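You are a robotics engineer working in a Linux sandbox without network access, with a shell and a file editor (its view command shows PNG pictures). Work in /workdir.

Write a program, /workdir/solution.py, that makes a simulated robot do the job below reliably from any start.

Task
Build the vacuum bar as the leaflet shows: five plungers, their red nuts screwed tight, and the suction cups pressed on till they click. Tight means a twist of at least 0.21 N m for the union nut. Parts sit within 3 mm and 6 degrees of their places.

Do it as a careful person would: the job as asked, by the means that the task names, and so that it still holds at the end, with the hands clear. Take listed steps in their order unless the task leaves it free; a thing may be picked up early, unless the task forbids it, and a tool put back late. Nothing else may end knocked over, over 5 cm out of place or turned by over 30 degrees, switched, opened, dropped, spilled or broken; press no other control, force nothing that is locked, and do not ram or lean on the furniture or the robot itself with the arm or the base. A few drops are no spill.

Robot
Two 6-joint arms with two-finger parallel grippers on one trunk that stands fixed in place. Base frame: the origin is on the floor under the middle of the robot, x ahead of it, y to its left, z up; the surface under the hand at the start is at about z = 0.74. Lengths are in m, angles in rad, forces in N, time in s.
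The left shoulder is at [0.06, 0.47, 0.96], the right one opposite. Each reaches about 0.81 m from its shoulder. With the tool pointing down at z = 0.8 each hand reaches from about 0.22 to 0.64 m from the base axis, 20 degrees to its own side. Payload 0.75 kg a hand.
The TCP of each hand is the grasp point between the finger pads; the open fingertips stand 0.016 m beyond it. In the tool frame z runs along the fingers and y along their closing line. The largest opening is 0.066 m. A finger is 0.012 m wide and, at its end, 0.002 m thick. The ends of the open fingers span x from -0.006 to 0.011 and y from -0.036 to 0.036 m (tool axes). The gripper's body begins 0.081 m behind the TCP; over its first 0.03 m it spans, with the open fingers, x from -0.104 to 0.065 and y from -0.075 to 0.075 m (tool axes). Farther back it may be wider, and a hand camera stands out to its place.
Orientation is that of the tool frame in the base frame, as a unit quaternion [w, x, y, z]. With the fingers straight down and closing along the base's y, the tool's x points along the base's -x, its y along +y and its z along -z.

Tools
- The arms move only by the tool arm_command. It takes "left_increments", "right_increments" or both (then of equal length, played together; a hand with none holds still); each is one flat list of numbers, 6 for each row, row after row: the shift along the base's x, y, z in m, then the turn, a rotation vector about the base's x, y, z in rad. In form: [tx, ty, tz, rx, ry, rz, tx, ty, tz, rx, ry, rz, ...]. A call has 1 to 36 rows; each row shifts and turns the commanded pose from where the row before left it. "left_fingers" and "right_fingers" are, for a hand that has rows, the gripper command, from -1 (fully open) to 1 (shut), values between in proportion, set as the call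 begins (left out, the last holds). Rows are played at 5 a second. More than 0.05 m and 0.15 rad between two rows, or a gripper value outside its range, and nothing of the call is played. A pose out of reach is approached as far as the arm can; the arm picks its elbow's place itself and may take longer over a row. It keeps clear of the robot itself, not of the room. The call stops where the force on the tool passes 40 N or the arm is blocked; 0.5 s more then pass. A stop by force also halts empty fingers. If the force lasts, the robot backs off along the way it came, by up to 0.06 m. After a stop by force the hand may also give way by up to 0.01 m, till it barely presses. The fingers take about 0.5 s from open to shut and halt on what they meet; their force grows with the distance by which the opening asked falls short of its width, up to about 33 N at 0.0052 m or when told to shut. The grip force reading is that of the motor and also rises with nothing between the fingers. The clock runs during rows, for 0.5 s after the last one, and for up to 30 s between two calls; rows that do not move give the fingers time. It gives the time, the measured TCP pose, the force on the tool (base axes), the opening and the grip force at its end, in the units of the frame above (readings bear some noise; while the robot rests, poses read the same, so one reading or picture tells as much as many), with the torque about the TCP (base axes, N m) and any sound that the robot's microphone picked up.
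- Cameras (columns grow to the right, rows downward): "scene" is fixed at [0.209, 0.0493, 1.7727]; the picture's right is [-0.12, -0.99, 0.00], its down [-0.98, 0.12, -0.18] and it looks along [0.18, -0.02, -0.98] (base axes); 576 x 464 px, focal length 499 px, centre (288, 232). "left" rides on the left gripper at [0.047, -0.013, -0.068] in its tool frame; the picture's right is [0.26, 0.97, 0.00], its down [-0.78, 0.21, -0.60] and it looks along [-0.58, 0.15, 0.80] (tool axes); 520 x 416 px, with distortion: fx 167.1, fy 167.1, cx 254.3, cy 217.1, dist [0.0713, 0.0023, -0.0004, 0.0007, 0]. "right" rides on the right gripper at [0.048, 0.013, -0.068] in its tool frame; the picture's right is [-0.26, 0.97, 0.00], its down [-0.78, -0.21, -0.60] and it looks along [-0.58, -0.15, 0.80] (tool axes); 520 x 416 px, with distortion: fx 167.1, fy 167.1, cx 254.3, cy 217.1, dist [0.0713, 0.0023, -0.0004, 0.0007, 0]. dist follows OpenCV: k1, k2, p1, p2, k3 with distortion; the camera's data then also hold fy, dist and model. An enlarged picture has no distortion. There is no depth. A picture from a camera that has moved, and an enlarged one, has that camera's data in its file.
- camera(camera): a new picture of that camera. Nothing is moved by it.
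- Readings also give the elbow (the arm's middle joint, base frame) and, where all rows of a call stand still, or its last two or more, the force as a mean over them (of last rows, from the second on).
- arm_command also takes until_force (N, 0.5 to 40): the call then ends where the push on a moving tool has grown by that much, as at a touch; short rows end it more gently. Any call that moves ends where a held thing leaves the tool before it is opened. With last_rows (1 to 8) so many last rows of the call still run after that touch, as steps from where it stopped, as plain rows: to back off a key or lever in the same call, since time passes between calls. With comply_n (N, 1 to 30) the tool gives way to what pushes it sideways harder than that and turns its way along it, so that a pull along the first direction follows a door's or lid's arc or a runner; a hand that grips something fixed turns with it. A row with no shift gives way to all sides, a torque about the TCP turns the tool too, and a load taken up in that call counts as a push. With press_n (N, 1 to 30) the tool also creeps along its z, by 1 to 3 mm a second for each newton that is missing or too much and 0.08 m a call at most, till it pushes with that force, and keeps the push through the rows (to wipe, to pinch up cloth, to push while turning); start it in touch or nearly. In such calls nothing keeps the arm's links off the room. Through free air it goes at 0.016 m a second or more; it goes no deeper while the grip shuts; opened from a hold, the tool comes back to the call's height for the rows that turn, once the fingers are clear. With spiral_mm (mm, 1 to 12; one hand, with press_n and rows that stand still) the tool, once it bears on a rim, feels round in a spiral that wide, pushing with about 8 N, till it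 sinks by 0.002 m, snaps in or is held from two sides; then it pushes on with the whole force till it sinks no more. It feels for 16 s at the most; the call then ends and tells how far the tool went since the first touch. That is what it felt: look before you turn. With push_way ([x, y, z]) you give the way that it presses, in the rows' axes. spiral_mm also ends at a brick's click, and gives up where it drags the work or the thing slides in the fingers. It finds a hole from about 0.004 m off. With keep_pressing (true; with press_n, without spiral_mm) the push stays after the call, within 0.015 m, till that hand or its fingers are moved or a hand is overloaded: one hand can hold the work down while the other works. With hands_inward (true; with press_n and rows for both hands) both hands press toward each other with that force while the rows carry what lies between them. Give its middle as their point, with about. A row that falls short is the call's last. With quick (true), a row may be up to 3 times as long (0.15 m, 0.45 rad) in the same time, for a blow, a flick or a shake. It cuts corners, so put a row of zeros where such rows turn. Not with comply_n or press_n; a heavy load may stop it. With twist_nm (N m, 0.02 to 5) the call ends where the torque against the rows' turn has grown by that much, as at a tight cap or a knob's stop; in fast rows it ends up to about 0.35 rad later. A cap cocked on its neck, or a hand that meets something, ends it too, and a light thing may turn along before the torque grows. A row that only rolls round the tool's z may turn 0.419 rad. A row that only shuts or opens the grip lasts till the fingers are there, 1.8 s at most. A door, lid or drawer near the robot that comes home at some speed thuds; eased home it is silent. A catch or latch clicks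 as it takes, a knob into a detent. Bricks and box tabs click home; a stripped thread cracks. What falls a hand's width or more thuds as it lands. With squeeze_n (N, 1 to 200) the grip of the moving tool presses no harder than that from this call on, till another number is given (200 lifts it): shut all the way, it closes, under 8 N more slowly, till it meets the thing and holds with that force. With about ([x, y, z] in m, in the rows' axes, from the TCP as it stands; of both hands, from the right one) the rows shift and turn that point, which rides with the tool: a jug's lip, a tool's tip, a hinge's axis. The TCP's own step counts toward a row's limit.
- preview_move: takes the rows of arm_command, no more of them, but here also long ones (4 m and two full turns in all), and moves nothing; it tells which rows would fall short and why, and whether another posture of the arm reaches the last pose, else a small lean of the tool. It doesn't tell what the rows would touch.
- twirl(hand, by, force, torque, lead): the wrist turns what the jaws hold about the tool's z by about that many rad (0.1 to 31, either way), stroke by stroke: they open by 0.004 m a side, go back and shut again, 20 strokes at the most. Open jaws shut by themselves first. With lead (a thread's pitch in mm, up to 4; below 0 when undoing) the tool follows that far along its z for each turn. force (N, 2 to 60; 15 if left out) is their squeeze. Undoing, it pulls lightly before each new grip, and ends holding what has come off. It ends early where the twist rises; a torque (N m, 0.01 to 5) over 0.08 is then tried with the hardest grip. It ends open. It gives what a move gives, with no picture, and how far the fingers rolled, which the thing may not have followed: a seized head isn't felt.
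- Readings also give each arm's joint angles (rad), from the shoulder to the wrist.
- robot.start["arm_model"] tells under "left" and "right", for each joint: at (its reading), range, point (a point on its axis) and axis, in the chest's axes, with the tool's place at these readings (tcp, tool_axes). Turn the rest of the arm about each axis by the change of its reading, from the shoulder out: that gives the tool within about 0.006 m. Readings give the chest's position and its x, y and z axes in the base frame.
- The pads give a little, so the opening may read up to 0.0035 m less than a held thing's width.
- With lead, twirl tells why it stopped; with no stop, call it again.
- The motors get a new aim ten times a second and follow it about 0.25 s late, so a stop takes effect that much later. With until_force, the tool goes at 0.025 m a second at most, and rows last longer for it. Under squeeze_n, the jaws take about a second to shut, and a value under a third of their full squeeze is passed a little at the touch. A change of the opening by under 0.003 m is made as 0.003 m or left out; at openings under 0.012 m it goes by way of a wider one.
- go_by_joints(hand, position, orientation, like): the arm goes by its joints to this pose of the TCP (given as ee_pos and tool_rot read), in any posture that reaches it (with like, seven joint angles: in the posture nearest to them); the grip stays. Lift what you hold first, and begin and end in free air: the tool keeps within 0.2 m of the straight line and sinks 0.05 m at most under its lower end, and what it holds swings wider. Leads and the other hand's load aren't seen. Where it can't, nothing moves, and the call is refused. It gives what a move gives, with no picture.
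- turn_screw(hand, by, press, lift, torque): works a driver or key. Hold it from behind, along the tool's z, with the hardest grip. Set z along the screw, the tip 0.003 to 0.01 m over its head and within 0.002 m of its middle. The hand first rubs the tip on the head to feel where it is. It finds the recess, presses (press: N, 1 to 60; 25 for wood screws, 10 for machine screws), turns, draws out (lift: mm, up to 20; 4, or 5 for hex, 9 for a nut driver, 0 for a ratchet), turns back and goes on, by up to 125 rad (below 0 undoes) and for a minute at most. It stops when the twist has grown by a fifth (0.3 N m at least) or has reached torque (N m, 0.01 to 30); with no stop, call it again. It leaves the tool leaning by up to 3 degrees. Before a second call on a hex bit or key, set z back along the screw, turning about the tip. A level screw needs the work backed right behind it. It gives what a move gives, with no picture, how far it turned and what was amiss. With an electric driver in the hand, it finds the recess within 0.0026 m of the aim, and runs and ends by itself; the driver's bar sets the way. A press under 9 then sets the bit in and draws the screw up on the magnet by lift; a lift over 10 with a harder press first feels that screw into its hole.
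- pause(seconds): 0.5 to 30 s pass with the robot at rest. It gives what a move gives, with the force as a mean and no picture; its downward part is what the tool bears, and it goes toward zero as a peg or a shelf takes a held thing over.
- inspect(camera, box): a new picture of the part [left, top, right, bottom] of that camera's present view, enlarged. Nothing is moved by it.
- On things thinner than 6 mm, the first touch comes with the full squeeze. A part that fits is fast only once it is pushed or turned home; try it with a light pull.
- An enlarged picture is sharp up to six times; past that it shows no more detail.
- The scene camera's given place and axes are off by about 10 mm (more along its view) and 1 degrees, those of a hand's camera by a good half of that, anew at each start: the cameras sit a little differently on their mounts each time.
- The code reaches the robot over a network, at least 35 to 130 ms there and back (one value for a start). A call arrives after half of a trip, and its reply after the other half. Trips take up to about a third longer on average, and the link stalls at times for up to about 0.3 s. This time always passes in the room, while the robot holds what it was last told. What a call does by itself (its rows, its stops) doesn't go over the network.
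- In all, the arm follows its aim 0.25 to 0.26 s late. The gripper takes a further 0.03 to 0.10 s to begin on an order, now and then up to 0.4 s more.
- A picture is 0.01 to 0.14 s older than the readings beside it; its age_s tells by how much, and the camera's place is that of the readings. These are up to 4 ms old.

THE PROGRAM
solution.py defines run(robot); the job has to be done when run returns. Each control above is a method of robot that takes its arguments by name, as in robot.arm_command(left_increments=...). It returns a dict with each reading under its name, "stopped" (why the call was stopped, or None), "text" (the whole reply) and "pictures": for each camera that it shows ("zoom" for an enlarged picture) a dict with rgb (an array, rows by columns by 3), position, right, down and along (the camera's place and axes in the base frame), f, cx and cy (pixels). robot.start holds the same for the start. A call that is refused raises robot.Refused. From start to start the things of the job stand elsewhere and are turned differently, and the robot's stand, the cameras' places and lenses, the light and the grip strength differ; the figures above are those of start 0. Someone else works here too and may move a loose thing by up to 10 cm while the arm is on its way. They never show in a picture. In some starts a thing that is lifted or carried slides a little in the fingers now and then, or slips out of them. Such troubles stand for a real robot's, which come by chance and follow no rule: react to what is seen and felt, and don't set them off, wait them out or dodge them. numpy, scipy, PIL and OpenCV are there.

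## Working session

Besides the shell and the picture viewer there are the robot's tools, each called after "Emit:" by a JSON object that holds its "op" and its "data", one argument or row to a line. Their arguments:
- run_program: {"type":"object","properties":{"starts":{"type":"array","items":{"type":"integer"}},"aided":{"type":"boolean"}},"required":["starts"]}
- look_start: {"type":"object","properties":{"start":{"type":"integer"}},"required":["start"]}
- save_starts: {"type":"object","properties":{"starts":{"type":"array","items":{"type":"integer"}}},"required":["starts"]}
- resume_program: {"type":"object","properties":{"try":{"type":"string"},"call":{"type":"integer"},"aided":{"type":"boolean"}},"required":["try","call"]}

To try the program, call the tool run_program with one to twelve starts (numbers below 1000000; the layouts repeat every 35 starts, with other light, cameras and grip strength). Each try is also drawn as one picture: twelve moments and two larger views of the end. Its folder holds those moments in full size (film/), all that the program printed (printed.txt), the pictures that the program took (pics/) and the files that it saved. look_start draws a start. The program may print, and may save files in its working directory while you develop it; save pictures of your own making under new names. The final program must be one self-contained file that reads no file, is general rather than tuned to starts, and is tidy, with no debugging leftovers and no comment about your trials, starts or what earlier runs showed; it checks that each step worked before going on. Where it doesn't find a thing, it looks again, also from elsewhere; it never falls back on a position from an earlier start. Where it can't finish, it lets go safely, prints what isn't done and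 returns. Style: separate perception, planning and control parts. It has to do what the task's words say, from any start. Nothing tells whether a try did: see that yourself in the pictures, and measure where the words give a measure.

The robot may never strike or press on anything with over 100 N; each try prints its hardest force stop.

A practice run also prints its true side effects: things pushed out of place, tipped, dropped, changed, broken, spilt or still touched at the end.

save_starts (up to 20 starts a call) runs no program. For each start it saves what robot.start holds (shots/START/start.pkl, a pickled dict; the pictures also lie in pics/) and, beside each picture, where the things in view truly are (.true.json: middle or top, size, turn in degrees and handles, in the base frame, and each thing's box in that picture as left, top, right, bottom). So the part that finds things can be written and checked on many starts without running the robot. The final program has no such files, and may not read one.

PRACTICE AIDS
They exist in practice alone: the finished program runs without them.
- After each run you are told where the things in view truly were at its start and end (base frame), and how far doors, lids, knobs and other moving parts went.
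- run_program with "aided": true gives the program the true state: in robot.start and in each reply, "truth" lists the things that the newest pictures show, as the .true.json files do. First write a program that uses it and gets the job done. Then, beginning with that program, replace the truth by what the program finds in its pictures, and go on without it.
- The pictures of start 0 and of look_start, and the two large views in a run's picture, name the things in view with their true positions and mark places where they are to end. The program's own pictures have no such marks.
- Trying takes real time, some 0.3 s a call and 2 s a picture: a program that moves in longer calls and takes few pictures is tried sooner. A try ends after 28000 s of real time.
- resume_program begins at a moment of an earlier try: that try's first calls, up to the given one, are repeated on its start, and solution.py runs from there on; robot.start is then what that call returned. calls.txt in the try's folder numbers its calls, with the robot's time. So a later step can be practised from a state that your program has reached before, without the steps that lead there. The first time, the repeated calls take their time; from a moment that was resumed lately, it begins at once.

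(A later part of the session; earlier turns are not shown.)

View /workdir/tmp/m.png

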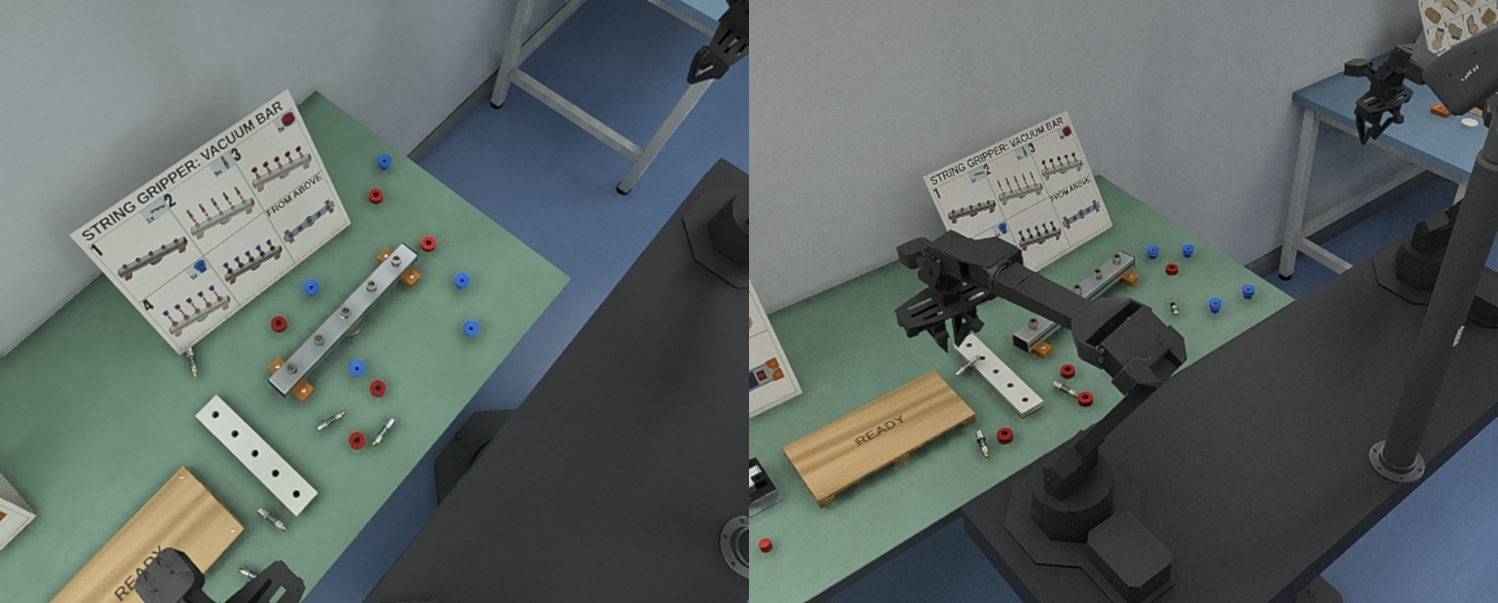

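```bash
cd /workdir && wc -l src/* && cat build.sh && ls
```

```text
   153 src/a_base.py
    70 src/b_view.py
   153 src/c_shapes.py
    32 src/d_dims.py
   205 src/e_fit.py
   110 src/f_detect.py
    80 src/g_arm.py
   249 src/h_world.py
   262 src/i_eye.py
   395 src/k_plan.py
   163 src/m_control.py
   403 src/p_skills.py
   151 src/z_job.py
  2426 total
#!/bin/sh
# build.sh -> final program;  build.sh exp.py -> program + harness + experiment
cd /workdir
if [ -n "$1" ]; then cat src/[a-z]_*.py harness.py "$@" > solution.py; else cat src/[a-z]_*.py > solution.py; fi
python3 -m py_compile solution.py && wc -l solution.py
__pycache__
an_bar.py
an_bundle.py
an_cal.py
an_cmd.py
an_cup.py
an_dims.py
an_dims2.py
an_e.py
an_e2.py
an_e3.py
an_e4.py
an_end.py
an_finger.py
an_fric.py
an_hand.py
an_j.py
an_j2.py
an_j3.py
an_j4.py
an_j5.py
an_low.py
an_nut.py
an_nut2.py
an_nut3.py
an_nut4.py
an_off.py
an_off2.py
an_off3.py
an_pnp.py
an_pose.py
an_rect.py
an_stiff.py
an_tw.py
build.sh
ck.py
dev.py
e1.py
e2.py
e3.py
e4.py
e5.py
ed.py
explib.py
harness.py
kin.py
lg
lint.py
mont.py
offline.py
pics
plot.py
py
rec.py
rec2.py
rep.py
runs
shots
showpic.py
snap.py
solution.py
src
start0
t2.py
t3.py
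t4.py
t5.py
t6.py
t7.py
t8.py
t_plan.py
tmp
w.py
x1.py
x2.py
x3.py
x3lib.py
x4.py
x5.py
x6.py
x_drop.py
x_fall.py
x_survey.py
y1.py
```

```bash
cd /workdir && cat src/a_base.py src/b_view.py src/c_shapes.py src/d_dims.py
```

```text
"""Builds the vacuum bar: five plungers, five union nuts, five suction cups.

Parts of this file: geometry, perception, estimation, planning, control, job.
Lengths are in metres and angles in radians unless a name says otherwise.
"""
import contextlib
import copy
import functools
import itertools

import cv2
import numpy as np
from scipy.optimize import linear_sum_assignment
from scipy.spatial.transform import Rotation

MM = 0.001
DEG = np.pi / 180
X, Y, UP = np.eye(3)
HANDS = ("left", "right")
TABLE_Z = 0.74
MAX_GAP = 66 * MM


class Mishap(Exception):
    """A step didn't go as planned; the job can look again and go on."""


class Unfinished(Exception):
    """The job can't be finished."""


# ======================================================================
# Geometry
# ======================================================================

def unit(v):
    v = np.asarray(v, float)
    return v / np.maximum(np.linalg.norm(v, axis=-1, keepdims=True), 1e-12)


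def length(v):
    return float(np.linalg.norm(v))


def cross(a, b):
    return np.array([a[1] * b[2] - a[2] * b[1], a[2] * b[0] - a[0] * b[2], a[0] * b[1] - a[1] * b[0]])


def rot(vector):
    """Rotation matrix of a rotation vector."""
    return cv2.Rodrigues(np.asarray(vector, float))[0]


def rotvec(matrix):
    return Rotation.from_matrix(matrix).as_rotvec()


def rot_between(a, b):
    """The smallest rotation that takes direction a to direction b."""
    axis = cross(a, b)
    return rot(unit(axis) * np.arctan2(length(axis), np.dot(a, b)))


def angle_between(a, b):
    return float(np.arctan2(length(cross(a, b)), np.dot(a, b)))


def wrap(angle):
    return (angle + np.pi) % (2 * np.pi) - np.pi


def heading(azimuth):
    return np.array([np.cos(azimuth), np.sin(azimuth), 0.0])


def leaning(tilt, azimuth):
    return np.sin(tilt) * heading(azimuth) + np.cos(tilt) * UP


def circle(count):
    return np.array([heading(turn) for turn in np.arange(count) * 2 * np.pi / count])


def azimuth_of(v):
    return float(np.arctan2(v[1], v[0]))


def across(axis):
    """Two unit vectors at right angles to the axis and to each other."""
    first = unit(cross(axis, np.eye(3)[np.argmin(np.abs(axis))]))
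    return first, cross(axis, first)


def axes_of(first, second):
    """Right-handed axes: one along first, one as near to second as can be."""
    third = unit(cross(first, second))
    return np.c_[first, cross(third, first), third]


def about_y(angle):
    c, s, zero = np.cos(angle), np.sin(angle), 0 * angle
    return np.moveaxis(np.array([[c, zero, s], [zero, zero + 1, zero], [-s, zero, c]]), (0, 1), (-2, -1))


def about_z(angle):
    c, s, zero = np.cos(angle), np.sin(angle), 0 * angle
    return np.moveaxis(np.array([[c, -s, zero], [s, c, zero], [zero, zero, zero + 1]]), (0, 1), (-2, -1))


def disc(radius):
    """A round structuring element; the radius is in cells."""
    return cv2.getStructuringElement(cv2.MORPH_ELLIPSE, (2 * int(round(radius)) + 1,) * 2)


class Pose:
    """A rigid placement: position p and axes R (as columns)."""

    def __init__(self, p, R):
        self.p, self.R = np.asarray(p, float), np.asarray(R, float)

    def __matmul__(self, other):
        return Pose(self.p + self.R @ other.p, self.R @ other.R)

    def inverse(self):
        return Pose(-self.R.T @ self.p, self.R.T)

    def out(self, points):
        """Points given in this frame, in the outer frame."""
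        return np.asarray(points) @ self.R.T + self.p

    def into(self, points):
        """Points given in the outer frame, in this frame."""
        return (np.asarray(points) - self.p) @ self.R

    def shifted(self, step):
        return Pose(self.p + step, self.R)

    def turned(self, vector, about):
        turn = rot(vector)
        return Pose(about + turn @ (self.p - about), turn @ self.R)

    def nudged(self, change):
        """Shifted by change[:3] and turned by change[3:], both in its own axes."""
        return self @ Pose(change[:3], rot(change[3:]))

    def step_to(self, other):
        return np.r_[other.p - self.p, rotvec(other.R @ self.R.T)]

    def toward(self, other, share):
        step = self.step_to(other) * share
        return Pose(self.p + step[:3], rot(step[3:]) @ self.R)


# ======================================================================
# Perception: pictures and edges
# ======================================================================

class View:
    """One picture with its camera. Pixel coordinates are array indices."""

    def __init__(self, picture, gains=1.0):
        self.rgb, self.gains = np.asarray(picture["rgb"], np.uint8), gains
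        self.size = np.array(self.rgb.shape[1::-1])
        self.f = float(picture["f"])
        self.centre = np.array([picture["cx"], picture["cy"]], float) - 0.5
        self.dist = np.asarray(picture.get("dist", np.zeros(5)), float)
        axes = np.array([picture["right"], picture["down"], picture["along"]]).T
        self.read_pose = Pose(picture["position"], Rotation.from_matrix(axes).as_matrix())
        self.smooth = cv2.GaussianBlur(self.rgb.astype(np.float32), (0, 0), 0.9)
        self.tone = 2 * np.sqrt(100 * (self.smooth + 8))  # evens out edges in light and shade

    def colours(self):
        return Colours(self.smooth * self.gains)

    def project(self, points):
        """Pixels of points that are given in the camera's frame."""
        points = np.asarray(points, float)
        xy = points[..., :2] / np.maximum(points[..., 2:], 1e-4)
        if self.dist.any():
            k1, k2, p1, p2 = self.dist[:4]
            x, y = xy[..., :1], xy[..., 1:]
            r2 = np.minimum(x * x + y * y, 9.0)
            skew = [2 * p1 * x * y + p2 * (r2 + 2 * x * x), p1 * (r2 + 2 * y * y) + 2 * p2 * x * y]
            xy = xy * (1 + k1 * r2 + k2 * r2 * r2) + np.concatenate(skew, -1)
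        return xy * self.f + self.centre

    def ray(self, pixels):
        """Unit rays through pixels, in the camera's frame."""
        xy = (np.asarray(pixels, float) - self.centre) / self.f
        if self.dist.any():
            xy = cv2.undistortPoints(xy.reshape(-1, 1, 2), np.eye(3), self.dist).reshape(xy.shape)
        return unit(np.concatenate([xy, np.ones_like(xy[..., :1])], -1))

    def contains(self, pixels, margin=2):
        return np.all((pixels >= margin) & (pixels <= self.size - 1 - margin), axis=-1)

    @staticmethod
    def sample(image, pixels):
        grid = np.asarray(pixels, np.float32)
        grid = grid.reshape(len(grid), -1, 2)
        values = cv2.remap(image, grid, None, cv2.INTER_LINEAR, borderMode=cv2.BORDER_REPLICATE)
        return values.reshape(np.shape(pixels)[:-1] + image.shape[2:])

    def edges(self, pixels, normals, reach, rising=False):
        """Offset along each normal to the nearest clear edge, and that edge's strength."""
        steps = np.arange(-reach - 1.0, reach + 1.01, 0.5)
        colours = self.sample(self.tone, pixels[:, None] + steps[:, None] * normals[:, None])
        change = colours[:, 2:] - colours[:, :-2]
        slope = np.maximum(change.sum(-1), 0) / 3 ** 0.5 if rising else np.linalg.norm(change, axis=-1)
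        before, here, after = slope[:, :-2], slope[:, 1:-1], slope[:, 2:]
        peaks = (here >= before) & (here > after)
        merit = peaks * np.sqrt(here) * np.exp(-(steps[2:-2] / reach) ** 2)
        best = np.arange(len(pixels)), merit.argmax(1)
        bend = np.minimum(before[best] - 2 * here[best] + after[best], -1e-6)
        offset = steps[2:-2][best[1]] + 0.25 * np.clip((before[best] - after[best]) / bend, -1, 1)
        return offset, here[best] * peaks[best]


def robust_weights(residuals, scale):
    return 1 / (1 + (residuals / scale) ** 2) ** 2


# ======================================================================
# Perception: the round parts and their outlines
# ======================================================================

class Shape:
    """A body of revolution, given as (radius, height) corners in millimetres.

    Rims are the circles (radius, height) that show as edges; flanks are the
    stretches (radius, height, radius, height) that show against the background;
    its paint is a colour's name with a circle (radius, height) inside the stretch that has it.
    """
    CELL = 0.1 * MM

    def __init__(self, name, corners, rims, flanks, mark, paint=(None, 0, 0), tilts=(), waist=(0, 0), home=0,
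                 slack=0.35):
        self.name = name
        self.rims = np.array(rims, float) * MM
        self.flanks = np.array(flanks, float) * MM
        self.mark = mark * MM  # height of the point that a picture tells best
        self.colour, self.spot_radius, self.spot = paint[0], paint[1] * MM, paint[2] * MM
        self.tilts = np.multiply(tilts, DEG)  # at which it can rest on a table: upright, on its side, upside down
        self.grip_height, self.grip_width = np.multiply(waist, MM)  # where the fingers take it
        self.home = home * MM  # level of its foot above the bar, once it is fitted
        self.slack = slack * MM  # how far its true edges stray from the round ones
        self.corners = np.array(corners, float) * MM
        self.radius, self.height = self.corners.max(0)
        solid = np.zeros((int(self.height / self.CELL) + 21, int(self.radius / self.CELL) + 21), np.uint8)
        cv2.fillPoly(solid, [np.round(self.corners / self.CELL + [0, 10]).astype(np.int32)], 1)
        self.solid = cv2.erode(solid, np.ones((7, 7), np.uint8)).astype(bool)

    @functools.lru_cache(maxsize=64)
    def carrying(self, layers):
        """This shape with some (shape, level) layers on it, as one that shows the edges of those."""
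        top, level = layers[-1]
        whole = copy.copy(top)
        whole.name, whole.mark, whole.spot = f"fitted {top.name}", level + top.mark, level + top.spot
        whole.rims = np.vstack([shape.rims + [0, level] for shape, level in layers])
        whole.flanks = np.vstack([shape.flanks + [0, level, 0, level] for shape, level in layers])
        whole.radius, whole.height = whole.rims.max(0)
        whole.slack = max(shape.slack for shape, _ in layers)
        whole.solid = np.zeros((int(whole.height / self.CELL) + 40, int(whole.radius / self.CELL) + 40), bool)
        for shape, level in ((self, 0), *layers):
            rows, columns = shape.solid.shape
            whole.solid[int(level / self.CELL):][:rows, :columns] |= shape.solid
        return whole

    @property
    def ends(self):
        """The ways that its axis can point when it stands on a table."""
        return [leaning(tilt, 0) for tilt in self.tilts[::2]]

    def sides(self, count):
        """Some ways that its axis can point when it lies on a table."""
        return [leaning(self.tilts[1], azimuth) for azimuth in np.arange(count) * 2 * np.pi / count]

    def settled(self, axis):
        """How its axis truly points on a table, given roughly how. At an odd tilt, it is propped on something."""
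        tilt = angle_between(axis, UP)
        nearest = self.tilts[np.abs(self.tilts - tilt).argmin()]
        return leaning(nearest, azimuth_of(axis)) if abs(nearest - tilt) < 11 * DEG or abs(axis[2]) > 0.8 else axis

    def level(self, axis, height=0.0):
        """How far a point of its axis is above a table that it touches."""
        up = np.asarray(axis)[..., 2:]
        radii, heights = self.corners.T
        return np.max(radii * np.sqrt(np.maximum(1 - up ** 2, 0)) + (height - heights) * up, -1)

    def blocks(self, points, eye):
        """Which points the body hides from the eye (all in the body's frame)."""
        reach = np.arange(0.4, 60, 0.5)[:, None] * MM
        along = points[:, None] + reach * unit(eye - points)[:, None]
        row = np.clip(np.round(along[..., 2] / self.CELL + 10), 0, self.solid.shape[0] - 1).astype(int)
        column = np.minimum(np.hypot(along[..., 0], along[..., 1]) / self.CELL, self.solid.shape[1] - 1).astype(int)
        return self.solid[row, column].any(1)

    def outline(self, eye, spacing):
        """Points and tangents of the edges that the eye sees, in the body's frame."""
        points, tangents = [], []
        for radius, height in self.rims:
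            turn = np.linspace(0, 2 * np.pi, int(2 * np.pi * radius / spacing) + 4, endpoint=False)
            points.append(np.c_[radius * np.cos(turn), radius * np.sin(turn), np.full(len(turn), height)])
            tangents.append(np.c_[-np.sin(turn), np.cos(turn), 0 * turn])
        for r0, z0, r1, z1 in self.flanks:
            grazing = (r0 + (r1 - r0) / (z1 - z0) * (eye[2] - z0)) / max(np.hypot(eye[0], eye[1]), 1e-6)
            if abs(grazing) >= 1:
                continue
            count = int((z1 - z0) * np.hypot(eye[0], eye[1]) / length(eye) / spacing) + 1
            share = (np.arange(count)[:, None] + 0.5) / count
            for side in (-1, 1):
                outward = heading(np.arctan2(eye[1], eye[0]) + side * np.arccos(grazing))
                low, high = r0 * outward + z0 * UP, r1 * outward + z1 * UP
                points.append(low + share * (high - low))
                tangents.append(np.tile(unit(high - low), (count, 1)))
        points, tangents = np.vstack(points), np.vstack(tangents)
        seen = ~self.blocks(points, eye)
        return points[seen], tangents[seen]


class Body:
    """A shape at a place: the middle of its foot and the direction of its axis.

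    A soft body may be pressed flat: `squash` points along the pressure and is the share that it has lost.
    """

    def __init__(self, shape, foot, axis=UP, squash=(0, 0, 0)):
        self.shape, self.foot, self.axis = shape, np.asarray(foot, float), unit(axis)
        self.squash = np.asarray(squash, float)

    def moved(self, mark, axis):
        return Body(self.shape, mark - self.shape.mark * unit(axis), axis, self.squash)

    def squashed(self, squash):
        return Body(self.shape, self.foot, self.axis, squash)

    def point(self, height):
        return self.foot + height * self.axis

    @property
    def mark(self):
        return self.point(self.shape.mark)

    @property
    def upright(self):
        return self.axis[2] > 0.9

    @property
    def lying(self):
        return abs(self.axis[2]) < 0.7

    @property
    def frame(self):
        return Pose(self.foot, np.c_[np.transpose(across(self.axis)), self.axis])

    def seen_from(self, pose):
        return self.placed_by(pose.inverse())

    def placed_by(self, pose):
        return Body(self.shape, pose.out(self.foot), pose.R @ self.axis, pose.R @ self.squash)

    @property
    def paint(self):
        """Some points that show its colour from all sides."""
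        return self.frame.out(self.shape.spot_radius * circle(12) + self.shape.spot * UP)

    def hides(self, points):
        """Which points it hides from an eye at the origin."""
        frame = self.frame
        eye, local = frame.into(np.zeros(3)), frame.into(points)
        rays = unit(eye - local)
        skip = np.maximum(np.sum((self.shape.height / 2 * UP - local) * rays, 1) - 30 * MM, 0)
        return self.shape.blocks(local + skip[:, None] * rays, eye)


PLUNGER = Shape(
    "plunger",
    corners=[(0, 0), (5, 0), (5.95, 0.7), (5.95, 15.8), (9, 16.3), (9, 17.8), (8.3, 18.7), (5.45, 18.7), (5.45, 37.5),
             (6, 37.5), (6, 48.7), (5.2, 49.8), (3.85, 49.8), (3.85, 56.9), (3, 57.8), (0, 57.8)],
    rims=[(5.95, 0.7), (9, 16.3), (9, 17.8), (8.3, 18.7), (6, 37.5), (6, 48.7), (3.85, 49.8), (3.85, 56.9), (3, 57.8)],
    flanks=[(5.95, 0.7, 5.95, 15.8), (6, 37.5, 6, 48.7), (3.85, 49.8, 3.85, 56.9)],
    mark=42, paint=("brass", 2, 54), tilts=(0, 95.6), waist=(43, 12), home=1.9)
NUT = Shape(
    "nut",
    corners=[(10, 0), (14.8, 0), (14.8, 13.7), (6.35, 13.7), (6.35, 9.7), (10, 9.7)],
    rims=[(10, 0), (14.8, 0), (14.8, 13.7), (6.35, 13.7), (6.35, 9.7)],
    flanks=[(14.8, 0, 14.8, 13.7)],
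    mark=12, paint=("red", 11, 7), tilts=(0, 90, 180), waist=(7, 29.4), home=12, slack=0.7)
CUP = Shape(
    "cup",
    corners=[(0, 0), (8.9, 0), (8.9, 10.6), (12.85, 12.6), (9.4, 15.1), (12.85, 17.6), (9.1, 19.8), (14.95, 24.7),
             (14.3, 24.8), (3.7, 21.2), (0, 21.2)],
    rims=[(8.9, 0), (12.85, 12.6), (12.85, 17.6), (14.95, 24.7), (3.7, 21.2)],
    flanks=[(8.9, 0, 8.9, 10.6), (9.1, 19.8, 14.95, 24.7)],
    mark=20, paint=("blue", 9, 15), tilts=(0, 80.5, 180), waist=(14, 30), home=51.5)
SOCKET = Shape(
    "socket",
    corners=[(6.35, 0), (9.6, 0), (9.6, 9.3), (9.8, 9.3), (9.6, 18), (6.35, 18)],
    rims=[(9.6, 0), (9.8, 9.3), (9.6, 18), (6.35, 18)],
    flanks=[(9.6, 0, 9.6, 9.3), (9.8, 9.3, 9.8, 17)], mark=16)
SNAG = Shape("snag", corners=[(0, 0), (3, 0), (3, 20), (0, 20)], rims=[(3, 20)], flanks=[], mark=0)  # felt, not seen
ORDER = (PLUNGER, NUT, CUP)  # as they go on a socket

BAR_TOP = 48 * MM  # above the table
SOCKET_PITCH = 70 * MM
```

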